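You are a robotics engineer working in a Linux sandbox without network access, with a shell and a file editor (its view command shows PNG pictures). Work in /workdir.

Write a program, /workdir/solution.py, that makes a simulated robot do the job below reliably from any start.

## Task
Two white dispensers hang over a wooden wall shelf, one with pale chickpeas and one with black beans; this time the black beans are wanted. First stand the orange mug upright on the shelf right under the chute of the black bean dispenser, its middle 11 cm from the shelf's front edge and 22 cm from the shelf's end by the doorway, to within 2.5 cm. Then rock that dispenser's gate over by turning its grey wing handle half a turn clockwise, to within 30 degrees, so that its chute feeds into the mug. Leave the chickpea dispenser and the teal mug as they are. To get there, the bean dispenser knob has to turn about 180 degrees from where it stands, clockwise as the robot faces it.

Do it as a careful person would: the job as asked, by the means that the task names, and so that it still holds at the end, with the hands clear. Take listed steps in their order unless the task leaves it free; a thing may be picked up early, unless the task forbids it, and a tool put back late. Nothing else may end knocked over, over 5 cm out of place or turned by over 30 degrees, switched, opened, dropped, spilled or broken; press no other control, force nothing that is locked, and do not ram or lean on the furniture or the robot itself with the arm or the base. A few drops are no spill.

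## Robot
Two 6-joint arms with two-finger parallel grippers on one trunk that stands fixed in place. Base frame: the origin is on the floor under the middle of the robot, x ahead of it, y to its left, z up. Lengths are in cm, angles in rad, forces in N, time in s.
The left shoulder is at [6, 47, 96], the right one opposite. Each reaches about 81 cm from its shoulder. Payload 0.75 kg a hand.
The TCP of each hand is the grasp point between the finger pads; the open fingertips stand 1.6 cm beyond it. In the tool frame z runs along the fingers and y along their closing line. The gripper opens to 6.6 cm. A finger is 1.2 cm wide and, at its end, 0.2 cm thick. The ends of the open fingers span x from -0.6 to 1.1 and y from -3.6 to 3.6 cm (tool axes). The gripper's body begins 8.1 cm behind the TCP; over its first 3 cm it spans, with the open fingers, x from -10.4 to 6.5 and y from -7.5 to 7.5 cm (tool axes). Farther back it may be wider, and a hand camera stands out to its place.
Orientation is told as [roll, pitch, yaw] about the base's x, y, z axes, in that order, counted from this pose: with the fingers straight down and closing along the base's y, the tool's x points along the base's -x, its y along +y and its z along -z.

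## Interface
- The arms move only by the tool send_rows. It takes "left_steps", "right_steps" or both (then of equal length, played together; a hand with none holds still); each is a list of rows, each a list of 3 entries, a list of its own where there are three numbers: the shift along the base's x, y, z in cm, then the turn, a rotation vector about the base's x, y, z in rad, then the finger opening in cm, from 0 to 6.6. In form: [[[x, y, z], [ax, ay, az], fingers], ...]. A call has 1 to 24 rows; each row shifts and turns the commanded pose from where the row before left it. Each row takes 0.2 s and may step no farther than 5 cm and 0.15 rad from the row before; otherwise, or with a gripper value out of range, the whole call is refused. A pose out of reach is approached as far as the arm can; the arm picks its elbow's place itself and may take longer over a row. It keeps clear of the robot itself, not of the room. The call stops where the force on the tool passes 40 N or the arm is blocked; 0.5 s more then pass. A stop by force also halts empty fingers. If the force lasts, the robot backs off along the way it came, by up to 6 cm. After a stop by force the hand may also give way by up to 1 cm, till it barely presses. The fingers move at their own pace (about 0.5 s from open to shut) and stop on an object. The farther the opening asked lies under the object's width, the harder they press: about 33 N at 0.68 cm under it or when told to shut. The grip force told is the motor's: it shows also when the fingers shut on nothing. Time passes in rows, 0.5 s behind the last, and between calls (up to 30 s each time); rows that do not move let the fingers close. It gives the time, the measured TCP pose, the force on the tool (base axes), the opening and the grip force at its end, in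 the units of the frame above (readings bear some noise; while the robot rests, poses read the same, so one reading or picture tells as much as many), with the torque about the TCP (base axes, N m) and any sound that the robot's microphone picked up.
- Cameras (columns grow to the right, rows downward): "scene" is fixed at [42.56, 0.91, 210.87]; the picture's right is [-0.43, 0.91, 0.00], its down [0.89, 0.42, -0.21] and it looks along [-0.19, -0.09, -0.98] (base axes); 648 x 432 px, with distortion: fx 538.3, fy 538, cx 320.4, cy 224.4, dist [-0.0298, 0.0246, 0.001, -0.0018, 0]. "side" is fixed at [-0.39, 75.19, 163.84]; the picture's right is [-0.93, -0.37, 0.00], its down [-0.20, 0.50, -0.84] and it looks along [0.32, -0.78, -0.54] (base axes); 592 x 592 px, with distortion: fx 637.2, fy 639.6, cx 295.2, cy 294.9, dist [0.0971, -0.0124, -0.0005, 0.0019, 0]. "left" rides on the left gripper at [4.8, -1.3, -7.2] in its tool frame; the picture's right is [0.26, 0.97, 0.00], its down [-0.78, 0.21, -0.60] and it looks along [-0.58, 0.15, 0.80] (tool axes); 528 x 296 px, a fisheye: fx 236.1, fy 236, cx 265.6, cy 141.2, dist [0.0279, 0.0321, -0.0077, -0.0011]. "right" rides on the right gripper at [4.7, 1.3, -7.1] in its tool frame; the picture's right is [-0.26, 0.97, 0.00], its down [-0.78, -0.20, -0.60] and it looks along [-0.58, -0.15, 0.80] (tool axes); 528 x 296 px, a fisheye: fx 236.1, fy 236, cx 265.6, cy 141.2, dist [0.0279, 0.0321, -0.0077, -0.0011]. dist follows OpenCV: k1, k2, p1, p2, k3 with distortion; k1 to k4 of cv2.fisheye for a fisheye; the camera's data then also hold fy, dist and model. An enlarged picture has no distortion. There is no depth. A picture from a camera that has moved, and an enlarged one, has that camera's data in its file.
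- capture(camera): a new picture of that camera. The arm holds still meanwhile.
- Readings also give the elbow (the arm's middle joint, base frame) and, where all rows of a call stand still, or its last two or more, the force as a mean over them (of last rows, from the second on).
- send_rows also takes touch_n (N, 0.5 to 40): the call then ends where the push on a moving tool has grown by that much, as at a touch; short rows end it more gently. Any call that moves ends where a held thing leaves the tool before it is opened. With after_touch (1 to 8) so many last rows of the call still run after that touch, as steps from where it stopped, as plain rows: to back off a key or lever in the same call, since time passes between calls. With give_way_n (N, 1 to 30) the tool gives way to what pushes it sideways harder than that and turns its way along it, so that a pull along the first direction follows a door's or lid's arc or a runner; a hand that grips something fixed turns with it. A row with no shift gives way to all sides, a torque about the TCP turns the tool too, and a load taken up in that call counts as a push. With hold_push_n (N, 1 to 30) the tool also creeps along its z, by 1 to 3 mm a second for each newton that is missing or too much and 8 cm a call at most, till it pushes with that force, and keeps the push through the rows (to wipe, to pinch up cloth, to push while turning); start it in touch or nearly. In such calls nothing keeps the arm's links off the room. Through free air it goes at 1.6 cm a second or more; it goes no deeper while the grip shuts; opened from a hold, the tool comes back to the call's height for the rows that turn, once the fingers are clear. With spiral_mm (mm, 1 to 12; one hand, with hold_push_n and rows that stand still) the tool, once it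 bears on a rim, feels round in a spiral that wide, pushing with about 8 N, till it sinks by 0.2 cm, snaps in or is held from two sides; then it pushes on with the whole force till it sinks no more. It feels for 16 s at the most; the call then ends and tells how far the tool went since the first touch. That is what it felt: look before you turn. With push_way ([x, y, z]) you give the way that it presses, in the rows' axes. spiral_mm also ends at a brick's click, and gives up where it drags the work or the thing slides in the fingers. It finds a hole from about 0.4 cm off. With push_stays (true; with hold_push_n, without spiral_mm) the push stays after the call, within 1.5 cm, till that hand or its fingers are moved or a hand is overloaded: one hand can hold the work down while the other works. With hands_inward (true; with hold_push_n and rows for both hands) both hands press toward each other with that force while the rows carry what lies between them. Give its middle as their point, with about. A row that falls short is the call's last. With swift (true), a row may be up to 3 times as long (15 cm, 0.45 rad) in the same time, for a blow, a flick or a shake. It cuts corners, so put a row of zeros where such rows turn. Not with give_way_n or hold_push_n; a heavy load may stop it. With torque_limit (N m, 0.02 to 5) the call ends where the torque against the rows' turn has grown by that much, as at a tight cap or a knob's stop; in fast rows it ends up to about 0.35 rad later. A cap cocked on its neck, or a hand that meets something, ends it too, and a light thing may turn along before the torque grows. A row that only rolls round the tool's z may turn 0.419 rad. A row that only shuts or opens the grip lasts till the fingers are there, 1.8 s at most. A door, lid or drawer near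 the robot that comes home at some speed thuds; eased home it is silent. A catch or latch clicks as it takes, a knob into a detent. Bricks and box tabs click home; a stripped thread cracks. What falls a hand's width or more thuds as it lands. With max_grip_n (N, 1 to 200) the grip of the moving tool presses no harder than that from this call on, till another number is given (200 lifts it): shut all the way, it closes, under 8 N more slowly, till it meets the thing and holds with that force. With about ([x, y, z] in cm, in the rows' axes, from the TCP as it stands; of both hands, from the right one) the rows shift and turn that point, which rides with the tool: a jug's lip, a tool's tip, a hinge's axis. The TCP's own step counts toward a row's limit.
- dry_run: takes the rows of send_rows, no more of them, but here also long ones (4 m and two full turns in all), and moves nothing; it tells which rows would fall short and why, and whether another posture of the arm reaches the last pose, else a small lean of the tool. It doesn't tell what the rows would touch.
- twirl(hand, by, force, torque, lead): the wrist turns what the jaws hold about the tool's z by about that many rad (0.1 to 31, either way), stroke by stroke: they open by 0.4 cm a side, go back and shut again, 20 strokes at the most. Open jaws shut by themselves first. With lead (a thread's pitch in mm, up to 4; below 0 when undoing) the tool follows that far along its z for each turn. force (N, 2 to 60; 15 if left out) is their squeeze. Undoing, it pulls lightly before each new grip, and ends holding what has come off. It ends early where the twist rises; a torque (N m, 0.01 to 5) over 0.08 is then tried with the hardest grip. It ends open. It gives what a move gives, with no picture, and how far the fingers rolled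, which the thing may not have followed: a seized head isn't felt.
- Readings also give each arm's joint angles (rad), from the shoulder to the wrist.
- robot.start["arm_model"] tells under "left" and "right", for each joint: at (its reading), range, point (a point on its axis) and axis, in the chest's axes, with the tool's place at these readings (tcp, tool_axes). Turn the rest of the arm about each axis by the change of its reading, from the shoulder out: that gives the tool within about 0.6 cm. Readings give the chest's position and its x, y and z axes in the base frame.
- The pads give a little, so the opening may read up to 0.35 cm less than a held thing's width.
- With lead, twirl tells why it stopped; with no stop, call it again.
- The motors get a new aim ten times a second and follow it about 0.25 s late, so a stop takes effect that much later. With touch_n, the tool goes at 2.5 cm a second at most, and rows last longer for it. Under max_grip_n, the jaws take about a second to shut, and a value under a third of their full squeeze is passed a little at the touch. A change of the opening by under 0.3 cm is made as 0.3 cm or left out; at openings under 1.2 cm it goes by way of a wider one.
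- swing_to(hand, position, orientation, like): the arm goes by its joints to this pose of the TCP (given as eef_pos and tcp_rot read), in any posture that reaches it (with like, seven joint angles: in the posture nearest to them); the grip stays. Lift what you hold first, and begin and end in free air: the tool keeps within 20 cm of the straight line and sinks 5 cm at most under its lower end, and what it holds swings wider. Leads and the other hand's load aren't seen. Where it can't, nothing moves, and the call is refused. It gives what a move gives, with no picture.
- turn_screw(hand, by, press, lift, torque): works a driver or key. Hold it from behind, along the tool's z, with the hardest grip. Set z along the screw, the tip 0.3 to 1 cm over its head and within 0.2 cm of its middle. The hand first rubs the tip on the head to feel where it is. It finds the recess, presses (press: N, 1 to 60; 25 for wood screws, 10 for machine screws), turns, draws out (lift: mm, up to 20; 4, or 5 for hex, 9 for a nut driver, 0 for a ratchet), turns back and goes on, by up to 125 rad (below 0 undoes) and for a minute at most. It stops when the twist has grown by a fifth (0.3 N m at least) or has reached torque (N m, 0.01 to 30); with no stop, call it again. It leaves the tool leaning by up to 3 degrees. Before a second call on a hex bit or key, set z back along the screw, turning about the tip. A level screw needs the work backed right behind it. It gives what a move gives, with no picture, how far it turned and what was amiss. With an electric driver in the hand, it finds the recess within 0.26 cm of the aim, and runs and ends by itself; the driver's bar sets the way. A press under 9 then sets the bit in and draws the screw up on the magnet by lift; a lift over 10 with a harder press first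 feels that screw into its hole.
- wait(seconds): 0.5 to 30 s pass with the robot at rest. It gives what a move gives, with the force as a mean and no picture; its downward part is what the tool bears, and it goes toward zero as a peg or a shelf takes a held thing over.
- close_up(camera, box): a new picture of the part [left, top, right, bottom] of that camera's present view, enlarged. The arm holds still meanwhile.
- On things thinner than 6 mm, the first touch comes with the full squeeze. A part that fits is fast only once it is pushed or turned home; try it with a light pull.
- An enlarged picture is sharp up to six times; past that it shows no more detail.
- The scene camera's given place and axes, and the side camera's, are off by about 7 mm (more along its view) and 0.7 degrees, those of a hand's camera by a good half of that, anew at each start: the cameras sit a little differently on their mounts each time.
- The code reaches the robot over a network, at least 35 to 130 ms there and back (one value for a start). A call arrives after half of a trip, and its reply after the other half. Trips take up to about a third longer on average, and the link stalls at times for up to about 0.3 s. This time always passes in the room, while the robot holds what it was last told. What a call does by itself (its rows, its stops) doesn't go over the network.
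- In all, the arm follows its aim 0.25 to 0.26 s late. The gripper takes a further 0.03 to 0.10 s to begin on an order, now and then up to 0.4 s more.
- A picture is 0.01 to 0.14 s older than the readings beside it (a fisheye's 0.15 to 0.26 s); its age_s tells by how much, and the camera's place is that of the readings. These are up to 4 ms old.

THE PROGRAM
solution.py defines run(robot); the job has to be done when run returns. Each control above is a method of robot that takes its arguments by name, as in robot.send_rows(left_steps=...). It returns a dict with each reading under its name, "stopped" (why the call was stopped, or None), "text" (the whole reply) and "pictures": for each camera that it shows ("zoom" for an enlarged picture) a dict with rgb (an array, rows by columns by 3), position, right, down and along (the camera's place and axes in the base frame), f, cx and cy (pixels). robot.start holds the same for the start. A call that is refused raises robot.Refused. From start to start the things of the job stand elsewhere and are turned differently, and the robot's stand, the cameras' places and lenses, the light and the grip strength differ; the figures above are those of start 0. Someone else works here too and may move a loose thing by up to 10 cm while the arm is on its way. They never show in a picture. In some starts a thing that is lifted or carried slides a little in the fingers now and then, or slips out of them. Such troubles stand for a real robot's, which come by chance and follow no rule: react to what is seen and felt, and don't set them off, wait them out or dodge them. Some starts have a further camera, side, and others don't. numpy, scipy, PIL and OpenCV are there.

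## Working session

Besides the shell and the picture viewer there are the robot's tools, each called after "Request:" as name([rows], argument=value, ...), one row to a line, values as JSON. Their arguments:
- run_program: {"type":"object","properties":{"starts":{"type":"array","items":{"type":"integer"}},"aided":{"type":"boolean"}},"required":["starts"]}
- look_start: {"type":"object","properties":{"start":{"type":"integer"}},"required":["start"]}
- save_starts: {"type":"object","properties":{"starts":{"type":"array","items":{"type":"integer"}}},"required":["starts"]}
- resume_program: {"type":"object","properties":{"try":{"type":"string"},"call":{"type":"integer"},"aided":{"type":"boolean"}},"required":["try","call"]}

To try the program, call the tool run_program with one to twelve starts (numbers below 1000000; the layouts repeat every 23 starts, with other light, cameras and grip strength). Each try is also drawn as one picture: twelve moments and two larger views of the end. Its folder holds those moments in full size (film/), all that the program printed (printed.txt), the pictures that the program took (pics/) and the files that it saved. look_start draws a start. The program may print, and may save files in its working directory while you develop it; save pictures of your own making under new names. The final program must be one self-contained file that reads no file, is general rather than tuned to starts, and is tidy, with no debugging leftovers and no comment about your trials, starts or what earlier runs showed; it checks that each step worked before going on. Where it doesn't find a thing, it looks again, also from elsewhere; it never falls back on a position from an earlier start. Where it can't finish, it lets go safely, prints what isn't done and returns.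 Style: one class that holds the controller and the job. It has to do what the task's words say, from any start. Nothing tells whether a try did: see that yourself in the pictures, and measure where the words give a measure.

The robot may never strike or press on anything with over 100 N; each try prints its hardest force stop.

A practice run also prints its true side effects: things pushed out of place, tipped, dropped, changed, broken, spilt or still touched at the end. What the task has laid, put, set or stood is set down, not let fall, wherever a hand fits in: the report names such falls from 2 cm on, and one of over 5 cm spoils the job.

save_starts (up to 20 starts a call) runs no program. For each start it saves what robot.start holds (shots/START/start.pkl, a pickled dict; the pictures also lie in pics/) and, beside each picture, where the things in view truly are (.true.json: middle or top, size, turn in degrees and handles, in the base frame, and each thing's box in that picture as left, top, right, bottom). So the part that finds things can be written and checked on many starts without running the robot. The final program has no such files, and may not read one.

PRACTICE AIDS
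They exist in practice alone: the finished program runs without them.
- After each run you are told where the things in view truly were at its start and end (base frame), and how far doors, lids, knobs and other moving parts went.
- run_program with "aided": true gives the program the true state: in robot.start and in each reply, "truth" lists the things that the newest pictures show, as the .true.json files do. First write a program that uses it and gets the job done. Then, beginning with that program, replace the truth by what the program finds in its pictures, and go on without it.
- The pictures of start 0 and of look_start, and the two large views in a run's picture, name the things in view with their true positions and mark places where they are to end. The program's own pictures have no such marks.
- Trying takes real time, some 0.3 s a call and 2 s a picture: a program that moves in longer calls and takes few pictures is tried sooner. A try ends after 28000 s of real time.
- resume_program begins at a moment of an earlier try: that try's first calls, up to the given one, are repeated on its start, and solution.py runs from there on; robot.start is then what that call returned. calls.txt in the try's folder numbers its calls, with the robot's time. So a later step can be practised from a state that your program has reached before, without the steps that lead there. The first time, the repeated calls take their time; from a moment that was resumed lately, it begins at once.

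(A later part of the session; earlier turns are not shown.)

View /workdir/v/a.png

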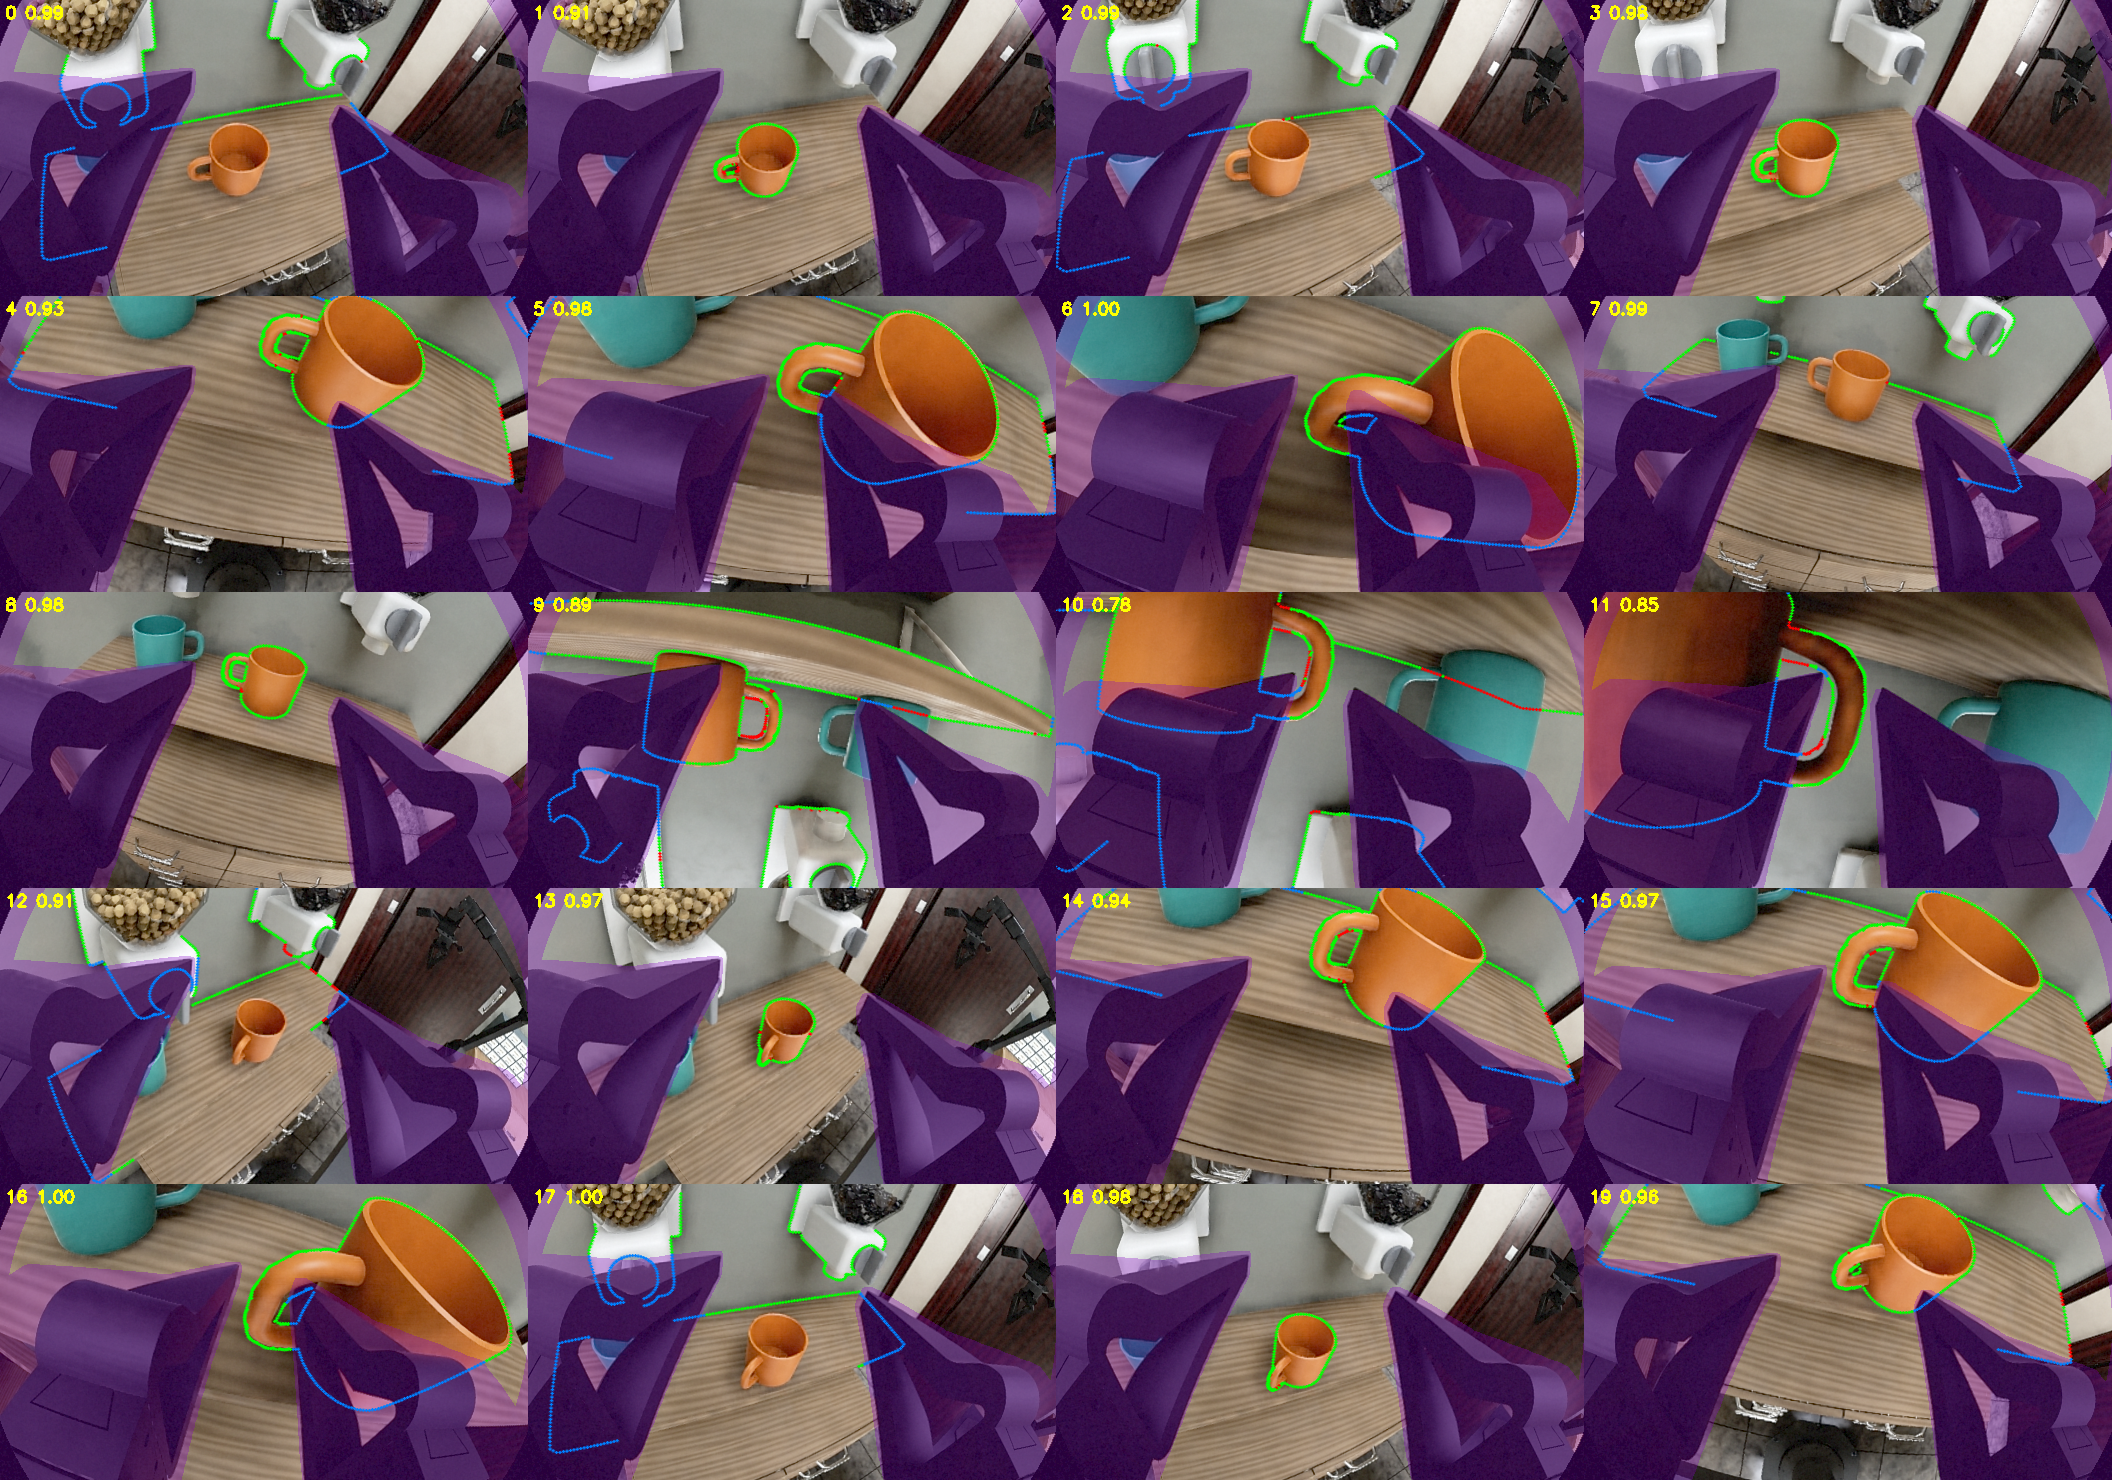

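```bash
cd /workdir && ls && wc -l *.py && cat vis.py
```

```text
ba.py
ba2.py
base.py
col.py
dev.py
e1.py
e2.py
e3.py
e4.py
e5.py
e6.py
lib.py
mk.sh
mot.py
motj.py
motp.py
ov.py
pics
plan0.py
runs
sheet.py
shots
solution.py
src
start0
summ.py
sway.pkl
t1.py
t2.py
t3.py
t4.py
t5.py
t6.py
t7.py
v
vis.py
vis2.py
vlog.py
vpics.py
wire.py
     9 ba.py
    47 ba2.py
    92 base.py
    20 col.py
    19 dev.py
    26 e1.py
    32 e2.py
    24 e3.py
    29 e4.py
    39 e5.py
    22 e6.py
    26 lib.py
    95 mot.py
    78 motj.py
    72 motp.py
    13 ov.py
    86 plan0.py
    19 sheet.py
   593 solution.py
    11 summ.py
    21 t1.py
     8 t2.py
    21 t3.py
     9 t4.py
    14 t5.py
    36 t6.py
    22 t7.py
   245 vis.py
    66 vis2.py
    19 vlog.py
    14 vpics.py
    26 wire.py
  1853 total
import itertools
import cv2
import numpy as np
from scipy.ndimage import map_coordinates
from scipy.spatial.transform import Rotation
X, Y, Z = np.eye(3)
DOWN = np.diag([-1.0, 1.0, -1.0])
SIDE = {'right': 1, 'left': -1}
def turn(vector): return cv2.Rodrigues(np.array(vector, float))[0]
def rigid(rotation=np.eye(3), position=(0, 0, 0)):
    pose = np.zeros(np.broadcast_shapes(np.shape(rotation)[:-2], np.shape(position)[:-1]) + (4, 4))
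    pose[..., :3, :3], pose[..., :3, 3], pose[..., 3, 3] = rotation, position, 1
    return pose
def nudge(six): return rigid(turn(six[3:]), six[:3])
def apply(pose, points): return (points @ np.swapaxes(pose[..., :3, :3], -1, -2) + (pose[:3, 3] if pose.ndim == 2 else pose[..., None, :3, 3]))
def unit(v): return v / np.maximum(np.linalg.norm(v, axis=-1, keepdims=True), 1e-9)
inv = np.linalg.inv
def spin(axis, angle):
    cross = np.cross(np.eye(3), axis); angle = np.asarray(angle)[..., None, None]
    return np.eye(3) + np.sin(angle) * cross + (1 - np.cos(angle)) * cross @ cross
UPPER, FORE, HAND, CRANK = 30.594, 30.0, 20.0, 0.1964
FLANGE = spin(Y, -np.pi / 2) @ DOWN
LOW, HIGH = np.array([[-3.05, -1.81, 0.33, -3.05, -1.83, -3.05], [3.05, 1.22, 3.1, 3.05, 2.19, 3.05]])
def shoulder(hand): return np.array([6, -47 * SIDE[hand], 96])
def chain(hand, joints):
    s = SIDE[hand]; q = np.moveaxis(joints * [s, 1, 1, s, 1, s], -1, 0)
    waist = spin(Z, q[0]); forearm = waist @ spin(Y, q[1] + q[2] - np.pi / 2)
    elbow = shoulder(hand) + UPPER * (waist @ spin(Y, q[1] + CRANK))[..., 2]; wrist = elbow + FORE * forearm[..., 0]
    axes = forearm @ spin(X, q[3]) @ spin(Y, q[4]) @ spin(X, q[5]) @ FLANGE
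    return elbow, wrist, rigid(axes, wrist + HAND * axes[..., 2])
def fk(hand, joints): return chain(hand, joints)[2]
def ik(hand, pose):
    s = SIDE[hand]; reach = pose[..., :3, 3] - HAND * pose[..., :3, 2] - shoulder(hand)
    x, y, z = np.moveaxis(reach, -1, 0); span = np.linalg.norm(reach, axis=-1); waist, rise = np.arctan2(y, x), np.arcsin(z / span)
    upper = rise + np.arccos(np.clip((UPPER ** 2 + span ** 2 - FORE ** 2) / (2 * UPPER * span), -1, 1))
    fore = rise - np.arccos(np.clip((FORE ** 2 + span ** 2 - UPPER ** 2) / (2 * FORE * span), -1, 1))
    m = spin(Y, fore) @ spin(Z, -waist) @ pose[..., :3, :3] @ FLANGE.T
    return np.array([np.stack([s * waist, np.pi / 2 - upper - CRANK, upper - fore + CRANK, s * np.arctan2(k * m[..., 1, 0], -k * m[..., 2, 0]),
                               k * np.arccos(np.clip(m[..., 0, 0], -1, 1)), s * np.arctan2(k * m[..., 0, 1], k * m[..., 0, 2])], -1) for k in (1, -1)])
BALL = np.unique(unit(np.array([p for p in itertools.product(range(-2, 3), repeat=3) if any(p)], float)).round(6), axis=0)
def rounded(core, radius): return (np.array(core, float)[:, None] + radius * BALL).reshape(-1, 3) if radius else np.array(core, float)
def block(u, v, z, edge=0):
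    return rounded(list(itertools.product(*[(a + edge, b - edge) for a, b in (u, v, z)])), edge)
def drum(rings, edge=0):
    a = np.radians(np.arange(0, 360, 10))
    return rounded([((r - edge) * np.cos(t), (r - edge) * np.sin(t), z) for r, z in rings for t in a], edge)
G = dict(su0=-11.1, su1=8.85, sv0=-22, sv1=50, pu0=7.85, pv=5.95, pz0=17.95, pz1=45.8, bu0=-4.5, bu1=8.1, bv=4.04, bz0=16.95, bz1=24.1, be=1.3, cr=2.0, cs=2.1, cu=0., cz=14.5, dr=2.4, du=-5.15,
         wu=-7.9, wv=.55, wz=2.75, we=.35, mr=4.52, mb=4.35, mz=.4, mf=4.05, hr=.66, h0=2.13, h1=7.05, ho=7.5, hc=1.7,
         tz=1.68, tx0=-.09, tx1=.81, ty0=0.02, ty1=.28, fx0=-1.43, fx1=1.62, fy0=.39, fy1=1.82, cu0=-24, cv0=-21, cv1=45, cz1=-19)
def parts(thing, opening=6.6):
    key = thing, opening if thing == 'fingers' else 0, tuple(G.values())
    if key not in CACHE:
        if len(CACHE) > 400: CACHE.clear()
        CACHE[key] = _parts(thing, opening)
    return CACHE[key]
CACHE = {}
def _parts(thing, opening):
    g = type('g', (), G)
    if thing == 'shelf':
        out = [('wood', block((g.su0, g.su1), (g.sv0, g.sv1), (-2, 0)), 1), ('wood', block((g.cu0, 9), (g.cv0, g.cv1), (-90, g.cz1)), 0)]
        for v, filling in ((0, 'dark'), (30, 'wood')):
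            out += [(c, p + v * Y, w) for c, p, w in [
                ('white', block((g.pu0, 9), (-g.pv, g.pv), (g.pz0, g.pz1), .5), 1),
                ('white', block((g.bu0, g.bu1), (-g.bv, g.bv), (g.bz0, g.bz1), g.be), 1),
                ('white', drum([(g.cr, g.cz), (g.cs, 17)]) + g.cu * X, 1),
                ('dark', drum([(g.dr, -4.5), (g.dr, g.du)])[:, ::-1] + 20.5 * Z, 1),
                ('dark', block((g.wu, -5), (-g.wv, g.wv), (20.5 - g.wz, 20.5 + g.wz), g.we), 0),
                (filling, drum([(2.5, 24.3), (5.6, 28), (5.6, 30)]), 0)]]
        return out
    if thing == 'fingers':
        tip = [(x, y, g.tz) for x in (g.tx0, g.tx1) for y in (g.ty0, g.ty1)] + [(x, y, -2) for x in (g.fx0, g.fx1) for y in (g.fy0, g.fy1)]
        root = tip[4:] + list(block((-2.2, 2.6), (.6, 4.2), (-7, -4.3)))
        return [('dark', (np.array(p) + opening / 2 * Y) * [1, s, 1], w) for p, w in ((tip, 1), (root, 0)) for s in (1, -1)]
    a = np.radians([0, 30, 60, 90]); arc = np.c_[np.sin(a), 0 * a, 1 - np.cos(a)] * g.hc
    line = [(4.3, 0, g.h0), *(arc + [g.ho - g.hc, 0, g.h0]), *(arc[::-1] * [1, 1, -1] + [g.ho - g.hc, 0, g.h1]), (4.3, 0, g.h1)]
    return [(thing, drum([(g.mf, 0), (g.mb, g.mz), (g.mr, 8.5)]), 1)] + [(thing, rounded(ends, g.hr), 1) for ends in zip(line, line[1:])]
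THINGS = ['shelf', 'orange', 'teal', 'fingers']
COLOURS = ['white', 'dark', 'wood', 'orange', 'teal']
class View:
    def __init__(self, name, picture, reading):
        self.name, self.picture = name, picture
        self.pose = rigid(np.array([picture[k] for k in ('right', 'down', 'along')], float).T, picture['position'])
        self.pose[:3, :3] = Rotation.from_matrix(self.pose[:3, :3]).as_matrix()
        if name in SIDE:
            self.joints = np.delete(reading[name + '_joint angles'], 2); self.opening = reading[name + '_grip_width']
            self.pose = inv(fk(name, self.joints)) @ self.pose
        r, g, b = cv2.split(cv2.GaussianBlur(picture['rgb'].astype(np.float32), (0, 0), 0.6))
        light, red = np.log((r + g + b) / 3 + 20) / 0.22, (r - g) / (r + g + 15)
        cues = light, -light, (r - b) / (r + b + 20) / 0.1, 1.5 * np.tanh((red - 0.26) / 0.15), 1.5 * np.tanh((-red - 0.12) / 0.2)
        self.cues = np.array([cv2.GaussianBlur(cue, (0, 0), 0.8) for cue in cues])
        self.shape = r.shape
        self.hidden = np.zeros(r.shape, bool)
    def project(self, points):
        p = self.picture; x, y, z = np.moveaxis(points, -1, 0); k = p.get('dist')
        if p.get('model') == 'fisheye':
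            r = np.hypot(x, y); t = np.arctan2(r, z); s = np.minimum(t, 1.5) ** 2
            scale = t * (1 + s * (k[0] + s * (k[1] + s * (k[2] + s * k[3])))) / np.maximum(r, 1e-9)
            x, y = x * scale, y * scale
        else:
            x, y = x / np.maximum(z, 1), y / np.maximum(z, 1)
            if k is not None:
                s = np.minimum(x * x + y * y, 1); scale = 1 + s * (k[0] + s * (k[1] + s * k[4]))
                x, y = x * scale + 2 * k[2] * x * y + k[3] * (s + 2 * x * x), y * scale + k[2] * (s + 2 * y * y) + 2 * k[3] * x * y
        return np.stack([p['f'] * x + p['cx'], p.get('fy', p['f']) * y + p['cy']], -1)
    def read(self, cue, pixels, smooth=False):
        h, w = self.shape; col, row = np.moveaxis(np.rint(pixels).astype(int), -1, 0)
        seen = (col >= 0) & (col < w) & (row >= 0) & (row < h)
        col, row = col.clip(0, w - 1), row.clip(0, h - 1)
        if smooth: value = map_coordinates(self.cues, [cue + 0 * row, pixels[..., 1], pixels[..., 0]], order=1, mode='nearest')
        else: value = self.cues[cue, row, col]
        return np.where(seen & ~self.hidden[row, col], value, np.nan)
def contour(view, cloud, pose, step=3.0):
    """Silhouette of a convex cloud: points in the thing's frame, their pixels and the outward normals."""
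    eye = inv(pose)[:3, 3]
    ahead = unit(np.clip(eye, cloud.min(0), cloud.max(0)) - eye)
    if not ahead.any(): return None
    across = unit(np.cross(ahead, [0.48, 0.6, 0.64])); rays = cloud - eye
    flat = rays @ np.array([across, np.cross(ahead, across)]).T / (rays @ ahead)[:, None]
    loop = cloud[cv2.convexHull(flat.astype(np.float32), returnPoints=False)[:, 0]]
    loop = np.vstack([loop, loop[:1]])
    def resample(points, ruler, spacing):
        along = np.r_[0, np.cumsum(np.linalg.norm(np.diff(ruler, axis=0), axis=1))]
        at = np.linspace(0, along[-1], int(along[-1] / spacing) + 8)
        return np.stack([np.interp(at, along, c) for c in points.T], -1)
    dense = resample(loop, loop, 0.1)
    points = resample(dense, unit(dense - eye) * view.picture['f'], step)[:-1]
    pixels = view.project(apply(pose, points))
    tangent = unit(np.roll(pixels, -1, 0) - np.roll(pixels, 1, 0))
    return points, pixels, tangent[:, ::-1] * [1, -1]
ARM = [.02, .015, .018, .035, .05, .04, .15, .15, .6]; SWAY = [.25, .3, .15, .011, .011, .008]; MOUNT = [.3, .3, .45, .006, .006, .006]; FIXED = [.5, .5, .8, .01, .01, .01]
PRIOR = dict(shelf=[4, 4, .3, .1], orange=[2, 2, .2], teal=[2, 2, .2], scene=FIXED, side=FIXED, left=MOUNT, right=MOUNT,
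             left_arm=ARM, right_arm=ARM, left_sway=SWAY, right_sway=SWAY)
ENDS = np.cumsum([len(v) for v in PRIOR.values()])
SLOT = {k: slice(e - len(v), e) for (k, v), e in zip(PRIOR.items(), ENDS)}
class Eye:
    bare = False
    def __init__(self):
        self.x = np.zeros(ENDS[-1]); self.P = np.diag(np.concatenate(list(PRIOR.values())) ** 2); self.rng = np.random.default_rng(0)
    def reset(self, name, value=None, spread=None):
        s = SLOT[name]; self.P[s, :] = self.P[:, s] = 0; self.P[s, s] = np.diag(np.square(PRIOR[name] if spread is None else spread))
        if value is not None: self.x[s] = value
    def errors(self, x, hand):
        arm = x[SLOT[hand + '_arm']]
        return arm[:6], rigid(position=arm[6:]) @ nudge(x[SLOT[hand + '_sway']])
    def placings(self, x, view):
        """Every thing's frame as seen from the view's camera."""
        s = x[SLOT['shelf']]; frames = {'shelf': rigid(turn(Z * s[3]), s[:3])}
        for mug in ('orange', 'teal'):
            u, v, yaw = x[SLOT[mug]]; frames[mug] = frames['shelf'] @ rigid(turn(Z * yaw), (u, v, 0))
        camera = view.pose @ nudge(x[SLOT[view.name]])
        if view.name in SIDE:
            offsets, slip = self.errors(x, view.name); frames['fingers'] = fk(view.name, view.joints + offsets) @ slip
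            camera = frames['fingers'] @ camera
        back = inv(camera)
        return {k: back @ f for k, f in frames.items()}
    def outline(self, x, view, things, cover=()):
        poses = self.placings(x, view); drawn = []
        for thing in (*things, *cover):
            for k, (colour, cloud, used) in enumerate(parts(thing, getattr(view, 'opening', 0))[:1 if self.bare and thing in ('orange', 'teal') else None]):
                found = contour(view, cloud, poses[thing])
                if found is not None:
                    depth = np.linalg.norm(apply(poses[thing], cloud.mean(0))) + (1e3 if np.ptp(cloud[:, 1]) > 40 else 0)
                    drawn.append((depth, thing, COLOURS.index(colour), used and thing in things, *found, k))
        drawn.sort(key=lambda d: -d[0])
        pad = 80; layer = np.zeros(np.add(view.shape, 2 * pad), np.uint8); tint = np.array([-1] + [d[2] for d in drawn])
        for i, d in enumerate(drawn, 1):
            cv2.fillPoly(layer, [np.rint((d[5].clip(-4000, 4000) + pad) * 8).astype(np.int32)], i, shift=3)
        out = []
        for i, (_, thing, cue, used, points, pixels, normals, k) in enumerate(drawn, 1):
            if not used: continue
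            keep = ((pixels > 5 - pad) & (pixels < np.array(view.shape[::-1]) + pad - 5)).all(1)
            for reach in (-1.5, 2, 4):
                col, row = np.rint(pixels + pad + reach * normals).astype(int).T
                top = layer[row.clip(0, layer.shape[0] - 1), col.clip(0, layer.shape[1] - 1)]
                keep &= (top >= i) & (tint[top] == cue) if reach < 0 else (top < i) & (tint[top] != cue)
                if reach > 0 and (thing, COLOURS[cue]) == ('shelf', 'dark'): keep &= tint[top] == 0
            out.append((thing, points[keep], normals[keep], np.full(keep.sum(), cue), np.full(keep.sum(), k + 100 * THINGS.index(thing))))
        return out
    def linearise(self, x, view, things, cover):
        edges = self.outline(x, view, things, cover)
        def seen(state):
            poses = self.placings(state, view)
            return np.vstack([apply(poses[e[0]], e[1]) for e in edges])
        points = seen(x); pixels = view.project(points)
        slope = np.zeros((*pixels.shape, len(x)))
        for name in SLOT:
            if name in ('shelf', *things) or name.startswith(view.name):
                for i in range(len(x))[SLOT[name]]:
                    slope[..., i] = (view.project(seen(x + 1e-4 * np.eye(len(x))[i])) - pixels) / 1e-4
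        return pixels, np.vstack([e[2] for e in edges]), np.concatenate([e[3] for e in edges]), slope, np.linalg.norm(points, axis=1), np.concatenate([e[4] for e in edges])
    def fit(self, view, things, cover=()):
        x = self.x.copy(); root = np.linalg.cholesky(self.P); z = np.zeros(len(x))
        for stage, scale in enumerate((1.2, 0.6, 0.3)):
            pixels, normals, cue, slope, _, _ = self.linearise(x, view, things, cover)
            if len(cue) < 12: return 0, 0, x, self.P
            pick = self.rng.permutation(len(cue))[:250]
            pixels, normals, cue, slope = pixels[pick], normals[pick], cue[pick], slope[pick] @ root
            _, size, ways = np.linalg.svd(np.einsum('mi,min->mn', normals, slope), full_matrices=False)
            ways = ways[:max(1, (size > 0.4 * len(cue) ** 0.5).sum())]
            slope = slope @ ways.T; mean = np.zeros(len(ways)); spread = np.eye(len(ways)) * scale ** 2
            for step in range(4):
                trials = self.rng.multivariate_normal(mean, spread, 2000 if stage + step == 0 else 400); trials[0] = mean
                shift = np.einsum('mik,tk->tmi', slope, trials)
                reach = np.clip(0.3 * (shift * normals).sum(-1).std(0), 2, 8)[:, None] * normals
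                contrast = np.tanh(view.read(cue, pixels + shift - reach) - view.read(cue, pixels + shift + reach))
                score = 60 * np.nansum(contrast, 1) / max(np.isfinite(contrast).sum(1).mean(), 20) - 0.5 * np.square(z + trials @ ways).sum(1)
                best = trials[np.argsort(-score)[:30]]
                mean, spread = best[:10].mean(0), np.atleast_2d(np.cov(best.T)) * 1.3 + 1e-8 * np.eye(len(ways))
            z = z + mean @ ways; x = self.x + root @ z
        for reach in (5, 4, 3, 3):
            pixels, normals, cue, slope, depth, part = self.linearise(x, view, things, cover)
            offsets = np.arange(-reach - 1.5, reach + 1.6, 0.5)
            profile = view.read(cue[:, None], pixels[:, None] + offsets[:, None] * normals[:, None], True)
            step = profile[:, :-6] - profile[:, 6:]; offsets = offsets[3:-3]
            seen = np.isfinite(step).all(1); step = np.nan_to_num(step)
            peak = (step * np.exp(-0.5 * (offsets / reach) ** 2)).argmax(1); height = step[np.arange(len(peak)), peak]
            crest = np.maximum(step - 0.6 * height[:, None], 0) * (np.abs(offsets - offsets[peak, None]) <= 2) + 1e-9
            miss = crest @ offsets / crest.sum(1)
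            noise = np.hypot(0.7, 0.06 * view.picture['f'] / depth)
            weight = seen * np.clip(height - 0.15, 0, 0.5) * 2 / (1 + (miss / noise / (reach / 2)) ** 2) / noise ** 2 / 6
            rows = np.einsum('mi,min->mn', normals, slope) @ root
            gain = inv(np.eye(len(x)) + rows.T * weight @ rows)
            z = gain @ (rows.T * weight @ (miss + rows @ z)); x = self.x + root @ z
        good = seen & (height > 0.3) & (np.abs(miss) < 2 * noise)
        self.dbg = pixels, normals, seen, good, miss, weight, np.einsum('mi,min->mn', normals, slope), cue, z, part
        return good.sum() / max(seen.sum(), 1), good.sum(), x, root @ gain @ root.T
    def mask(self, view):
        pose = self.placings(self.x, view)['fingers']; m = np.zeros(view.shape, np.uint8)
        for _, cloud, _ in parts('fingers', view.opening):
            cv2.fillPoly(m, [np.rint(contour(view, cloud, pose)[1]).astype(np.int32)], 1)
        row, col = np.indices(view.shape)
        view.hidden = (cv2.dilate(m, np.ones((7, 7), np.uint8)) > 0) | (np.hypot(col - view.picture['cx'], row - view.picture['cy']) > 262)
def overlay(view, dbgs, sc=2, text=''):
    im = (255 * (view.picture['rgb'][:, :, ::-1] / 255.) ** .6).astype(np.uint8)
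    im[view.hidden] = im[view.hidden] * .7 + np.array([60, 0, 40])
    im = cv2.resize(im, None, fx=sc, fy=sc, interpolation=cv2.INTER_CUBIC)
    for d in dbgs:
        for p, s, g in zip(d[0], d[2], d[3]):
            c = tuple(np.rint(((p + .5) * sc - .5) * 8).astype(int)); cv2.circle(im, c, 8, (0, 255, 0) if g else (0, 0, 255) if s else (255, 128, 0), -1, cv2.LINE_AA, 3)
    cv2.putText(im, text, (5, 18), 0, .55, (0, 255, 255), 2)
    return im
def sheet(ims, cols, out='v/a.png'):
    h = max(i.shape[0] for i in ims); w = max(i.shape[1] for i in ims); c = np.zeros((h * -(-len(ims) // cols), w * cols, 3), np.uint8)
    for k, i in enumerate(ims): c[k // cols * h:k // cols * h + i.shape[0], k % cols * w:k % cols * w + i.shape[1]] = i
    cv2.imwrite(out, c)
```

```bash
cd /workdir && cat vis2.py mot.py
```

```text
from vis import *
def grid(*axes): return np.array(np.meshgrid(*axes, indexing='ij'), float).reshape(len(axes), -1).T
def landmarks():
    pairs = []
    for v, s in itertools.product((0, 30), (-1, 1)):
        pairs += [('white', (8, v + 4 * s, z), (9, v + 9 * s, z)) for z in (32, 38, 44)] + [('white', (8, v + 3 * s, 44), (9, v + 3 * s, 52))]
    for u, v in ((0, 0), (2.5, 0), (-2.5, 0), (0, 2.5), (0, -2.5)):
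        pairs += [('dark', (u, v, 27.5), other) for other in ((u, 30 + v, 27.5), (9, 4 * v + 5 * u, 50), (-7, -12 + v, 0))]
        pairs += [('wood', (u, 30 + v, 27.5), (9, 15 + v, 27.5))]
    pairs += [('wood', (u, v, 0), (9, v, 9)) for v in (-18, -10, 8, 15, 22, 40, 46) for u in (-8, 3)]
    pairs += [('wood', (u, v, 0), (u, out, 0)) for u in (-8, -2, 4) for v, out in ((-19, -26), (47, 54))]
    colours, inner, outer = zip(*pairs)
    return np.array([COLOURS.index(c) for c in colours]), np.array([inner, outer], float)
class Eye2(Eye):
    def find_shelf(self, views):
        cue, points = landmarks(); spots = grid(np.arange(25, 85, 2.0), np.arange(-90, 60, 2.0), [96]); yaws = np.radians(np.arange(-90, 91, 5))
        score = np.zeros((len(yaws), len(spots)))
        for view in views:
            back = inv(view.pose)
            for i, yaw in enumerate(yaws):
                inner, outer = view.read(cue, view.project(apply(back, (points @ turn(Z * yaw).T)[:, None] + spots[:, None])))
                score[i] += np.nansum(np.tanh(inner - outer), 1)
        i, j = np.unravel_index(score.argmax(), score.shape)
        far = np.linalg.norm(spots - spots[j], axis=1) > 10
        return [*spots[j], yaws[i]], score[i, j], score[:, far].max()
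    def tinted(self, view, mug, points):
        """+1 where the points (camera frame) show the mug's colour, -1 where not, 0 where they cannot be seen."""
        return np.nan_to_num(np.tanh(2 * view.read(COLOURS.index(mug), view.project(points))))
    def covered(self, view, clouds, thing):
        pose = self.placings(self.x, view)[thing]; m = np.zeros(view.shape, np.uint8)
        for cloud in clouds:
            found = contour(view, cloud, pose)
            if found is not None: cv2.fillPoly(m, [np.rint(found[1].clip(-4000, 4000)).astype(np.int32)], 1)
        return m > 0
    def find_mug(self, mug, views):
        spots = grid(np.arange(-10, 5.1, 0.7), np.arange(-20, 48, 0.7), [4.25]); score = np.zeros(len(spots))
        a = np.radians(np.arange(0, 360, 20))[:, None, None]
        for view in views:
            pose = self.placings(self.x, view)['shelf']; ray = unit(spots - inv(pose)[:3, 3])
            across = unit(np.cross(ray, Z)); up = np.cross(across, ray)
            ring = 4.4 * np.cos(a) * across + np.sin(a) * up * (4.25 * np.abs(up[:, 2:]) + 4.4 * np.abs(ray[:, 2:]))
            for size, weight in ((0.3, 0.5), (0.6, 1), (0.85, 1), (1.3, -1)):
                score += weight * np.maximum(self.tinted(view, mug, apply(pose, spots + size * ring)), 0).mean(0)
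        if score.max() < 0.4: return False
        self.sc = score.max()
        self.reset(mug, [*spots[score.argmax(), :2], self.x[SLOT[mug]][2]], [1.2, 1.2, .2]); before = self.x.copy(), self.P.copy()
        self.bare = True
        for view in views:
            q, n, x, P = self.fit(view, [mug], ['shelf'])
            if q > .5 and n > 12: self.x, self.P = x, P
        self.bare = False
        u, v, _ = self.x[SLOT[mug]]; yaws = np.radians(np.arange(0, 360, 6)); score = np.zeros(len(yaws))
        line = np.array([c.mean(0) for _, c, _ in parts(mug)[1:]]); line = np.vstack([line, (line[1:] + line[:-1]) / 2])
        points = np.array([line @ turn(Z * yaw).T for yaw in yaws]) + [u, v, 0]
        for view in views:
            hidden = view.hidden
            view.hidden = hidden | self.covered(view, [parts(mug)[0][1] * [1.05, 1.05, 1]], mug) | self.covered(view, [c for _, c, _ in parts('shelf')[2:]], 'shelf')
            score += self.tinted(view, mug, apply(self.placings(self.x, view)['shelf'], points)).mean(1)
            view.hidden = hidden
        score = score + .5 * (np.roll(score, 1) + np.roll(score, -1))
        self.ys = score.max()
        self.x, self.P = before; self.reset(mug, [u, v, yaws[score.argmax()]], [.8, .8, .15]); self.dd = []
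        for view in views:
            q, n, x, P = self.fit(view, [mug], ['shelf']); self.dd.append((round(q, 2), int(n), self.dbg))
            if q > .5 and n > 12: self.x, self.P = x, P
        return True
from vis2 import *
def aim(position, azimuth, pitch, roll=np.pi):
    return rigid(spin(Z, azimuth) @ spin(Y, -pitch) @ DOWN @ spin(Z, roll), position)
def along(pose, distance): return pose @ rigid(position=distance * Z)
def hand_balls(opening):
    y = opening / 2
    points = [grid([-0.35, 0.85], [-y - 0.2, y + 0.2], [1.6]), grid([-1.5, 1.8], [-y - 1.7, y + 1.7], [-2]), grid([-2.9, 0, 2.9], [-y - 3.2, 0, y + 3.2], [-5.6]),
              grid([-1.8, 1.8], np.linspace(-7.8, 7.8, 7), [-8]), grid([-2.8, 2.8], np.linspace(-7.8, 7.8, 7), [-10.4])]
    points += [grid([x], [-2.1, 2.1], [z]) for x, z in ((-6.3, -11.5), (-10.3, -9.9), (-11.4, -12.5), (-7.2, -14.5))]
    points = np.vstack(points)
    return np.vstack([np.c_[points, np.zeros(len(points))], [[5.3, 1.4, -8.7, 1.3], [5.3, -1.4, -8.7, 1.3], [0, 0, -13, 3.6], [0, 0, -16.5, 4], [0, 0, -20, 4]]])
def to_box(p, u, v, z):
    d = np.abs(p - np.mean([u, v, z], 1)) - np.ptp([u, v, z], 1) / 2
    return np.linalg.norm(np.maximum(d, 0), axis=-1) + np.minimum(d.max(-1), 0)
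def to_drum(p, centre, radius, z0, z1):
    a = np.hypot(p[..., 0] - centre[0], p[..., 1] - centre[1]) - radius; b = np.abs(p[..., 2] - (z0 + z1) / 2) - (z1 - z0) / 2
    return np.hypot(np.maximum(a, 0), np.maximum(b, 0)) + np.minimum(np.maximum(a, b), 0)
class Trouble(Exception): pass
class Arm(Eye2):
    def __init__(self, robot):
        Eye2.__init__(self); self.robot = robot; self.last = robot.start; self.opening = dict.fromkeys(SIDE, 6.6); self.known = set()
        self.home = {h: self.joints(h) for h in SIDE}
    def shelf(self):
        s = self.x[SLOT['shelf']]; return rigid(turn(Z * s[3]), s[:3])
    def joints(self, hand): return np.delete(self.last[hand + '_joint angles'], 2)
    def tool(self, hand, joints=None):
        joints = self.joints(hand) if joints is None else joints
        offsets, slip = self.errors(self.x, hand)
        return inv(self.shelf()) @ fk(hand, joints + offsets) @ slip
    def postures(self, hand, pose):
        offsets, slip = self.errors(self.x, hand)
        return ik(hand, self.shelf() @ pose @ inv(slip)) - offsets
    def slack(self, joints): return np.minimum(joints - LOW, HIGH - joints).min(-1)
    def distance(self, p, mugs=('teal',)):
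        twin = p - np.where(p[..., 1:2] > 15, 30 * Y, 0)
        gaps = [to_box(p, (-11.1, 9), (-22, 50), (-2, 0)), to_box(p, (-28, 9), (-21, 45), (-90, -19)), to_box(p, (8.8, 25), (-40, 200), (-90, 200)), to_box(p, (6, 25), (-41, -31), (-90, 200)),
                to_box(twin, (-3.5, 8), (-3, 3), (18, 23.1)) - 1, to_box(twin, (-7.9, -4.5), (-0.6, 0.6), (17.7, 23.3)), to_box(twin, (-5.2, -4.5), (-2, 2), (18.5, 22.5)),
                to_box(twin, (7.8, 9), (-6, 6), (18, 46)), to_drum(twin, (0, 0), 2.1, 14.5, 18), to_drum(twin, (0.4, 0), 6.3, 26, 45)]
        for mug in self.known.intersection(mugs):
            u, v, yaw = self.x[SLOT[mug]]
            gaps += [to_drum(p, (u, v), 4.5, 0, 8.5), to_drum(p, (u + 6.4 * np.cos(yaw), v + 6.4 * np.sin(yaw)), 1.8, 1.5, 7.7)]
        return np.min(gaps, 0)
    def hand_room(self, pose, opening, mugs=('teal',)):
        balls = hand_balls(opening)
        return (self.distance(apply(pose, balls[:, :3]), mugs) - balls[:, 3]).min(-1)
    def arm_room(self, hand, joints):
        elbow, wrist, _ = chain(hand, joints); pose = self.tool(hand, joints); balls = hand_balls(self.opening[hand]); mugs = ('teal', 'orange')
        links = np.stack([elbow + t * (wrist - elbow) for t in np.linspace(0, 0.9, 6)], -2)
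        points = apply(self.shelf() @ pose, balls[:, :3])
        own = np.minimum(to_box(points, (-25, 20), (-62, 62), (0, 84)), to_drum(points, shoulder(hand), 9, 0, 104)) - balls[:, 3]
        return np.min([self.hand_room(pose, self.opening[hand], mugs), self.distance(apply(inv(self.shelf()), links), mugs).min(-1) - 4.5, own.min(-1)], 0)
    def order(self, call, **arguments):
        self.last = {**self.last, **call(**arguments)}
        return self.last['stopped']
    def swing(self, hand, goal):
        start = self.joints(hand); t = np.linspace(0, 1, 21)[:, None]
        ends = self.arm_room(hand, np.array([start, goal])); ramp = np.linspace(0, 8, 21)
        need = np.minimum(6, np.r_[ends[0] - 0.5 + ramp, ends[1] - 0.5 + ramp[::-1]]); best = None
        for scatter in np.linspace(0, 0.9, 200):
            via = np.clip((start + goal) / 2 + scatter * (self.rng.normal(size=6) * [0.7, 0.5, 0.5, 1, 1, 1] + [0, -0.5, 0.3, 0, 0, 0]), LOW + 0.1, HIGH - 0.1)
            spare = (self.arm_room(hand, np.vstack([start + t * (via - start), via + t * (goal - via)])) - need).min()
            if best is None or spare > best[0]: best = spare, via
            if spare >= 0: break
        spare, via = best
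        if spare < -2.5: raise Trouble('no free way for the arm')
        for a, b in ((start, via), (via, goal)) if scatter else ((start, goal),):
            for q in np.linspace(a, b, int(np.abs((b - a) * [2, 2, 2, 1, 1, .5]).max() / 1.3) + 2)[1:]:
                pose = fk(hand, q); angles = Rotation.from_matrix(pose[:3, :3] @ DOWN).as_euler('xyz')
                try:
                    if self.order(self.robot.swing_to, hand=hand, position=pose[:3, 3].tolist(), orientation=angles.tolist(), like=np.insert(q, 2, 0).tolist()):
                        raise Trouble(self.last['stopped'])
                except self.robot.Refused:
                    print('refused', np.round(self.joints(hand), 2), np.round(q, 2))
                    self.move(hand, self.tool(hand, np.linspace(self.joints(hand), q, 16)[1:]), pace=3)
        self.reset(hand + '_sway', 0)
    def move(self, hand, poses, pace=1.5, **options):
        joints = self.joints(hand); at = fk(hand, joints); rows = []
        for pose in poses:
            joints = min(self.postures(hand, pose), key=lambda q: np.abs(q - joints).sum()); to = fk(hand, joints)
            shift, twist = (to - at)[:3, 3], Rotation.from_matrix(to[:3, :3] @ at[:3, :3].T).as_rotvec()
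            n = int(max(np.linalg.norm(shift) / pace, np.linalg.norm(twist) / 0.1)) + 1
            rows += [[(shift / n).tolist(), (twist / n).tolist(), self.opening[hand]]] * n; at = to
        for i in range(0, len(rows), 24):
            if self.order(self.robot.send_rows, **{hand + '_steps': rows[i:i + 24]}, **options): raise Trouble(self.last['stopped'])
    def miss(self, hand, pose):
        gap = inv(pose) @ self.tool(hand)
        return np.linalg.norm(gap[:3, 3]) + 10 * Rotation.from_matrix(gap[:3, :3]).magnitude() / 2
    def settle(self, hand, pose, within=0.2, tries=4):
        for _ in range(tries):
            if self.miss(hand, pose) < within: break
            self.move(hand, [pose])
    def grip(self, hand, opening, **options):
        self.opening[hand] = opening
        self.order(self.robot.send_rows, **{hand + '_steps': [[[0, 0, 0], [0, 0, 0], opening]]}, **options)
        return self.last[hand + '_grip_width']
```

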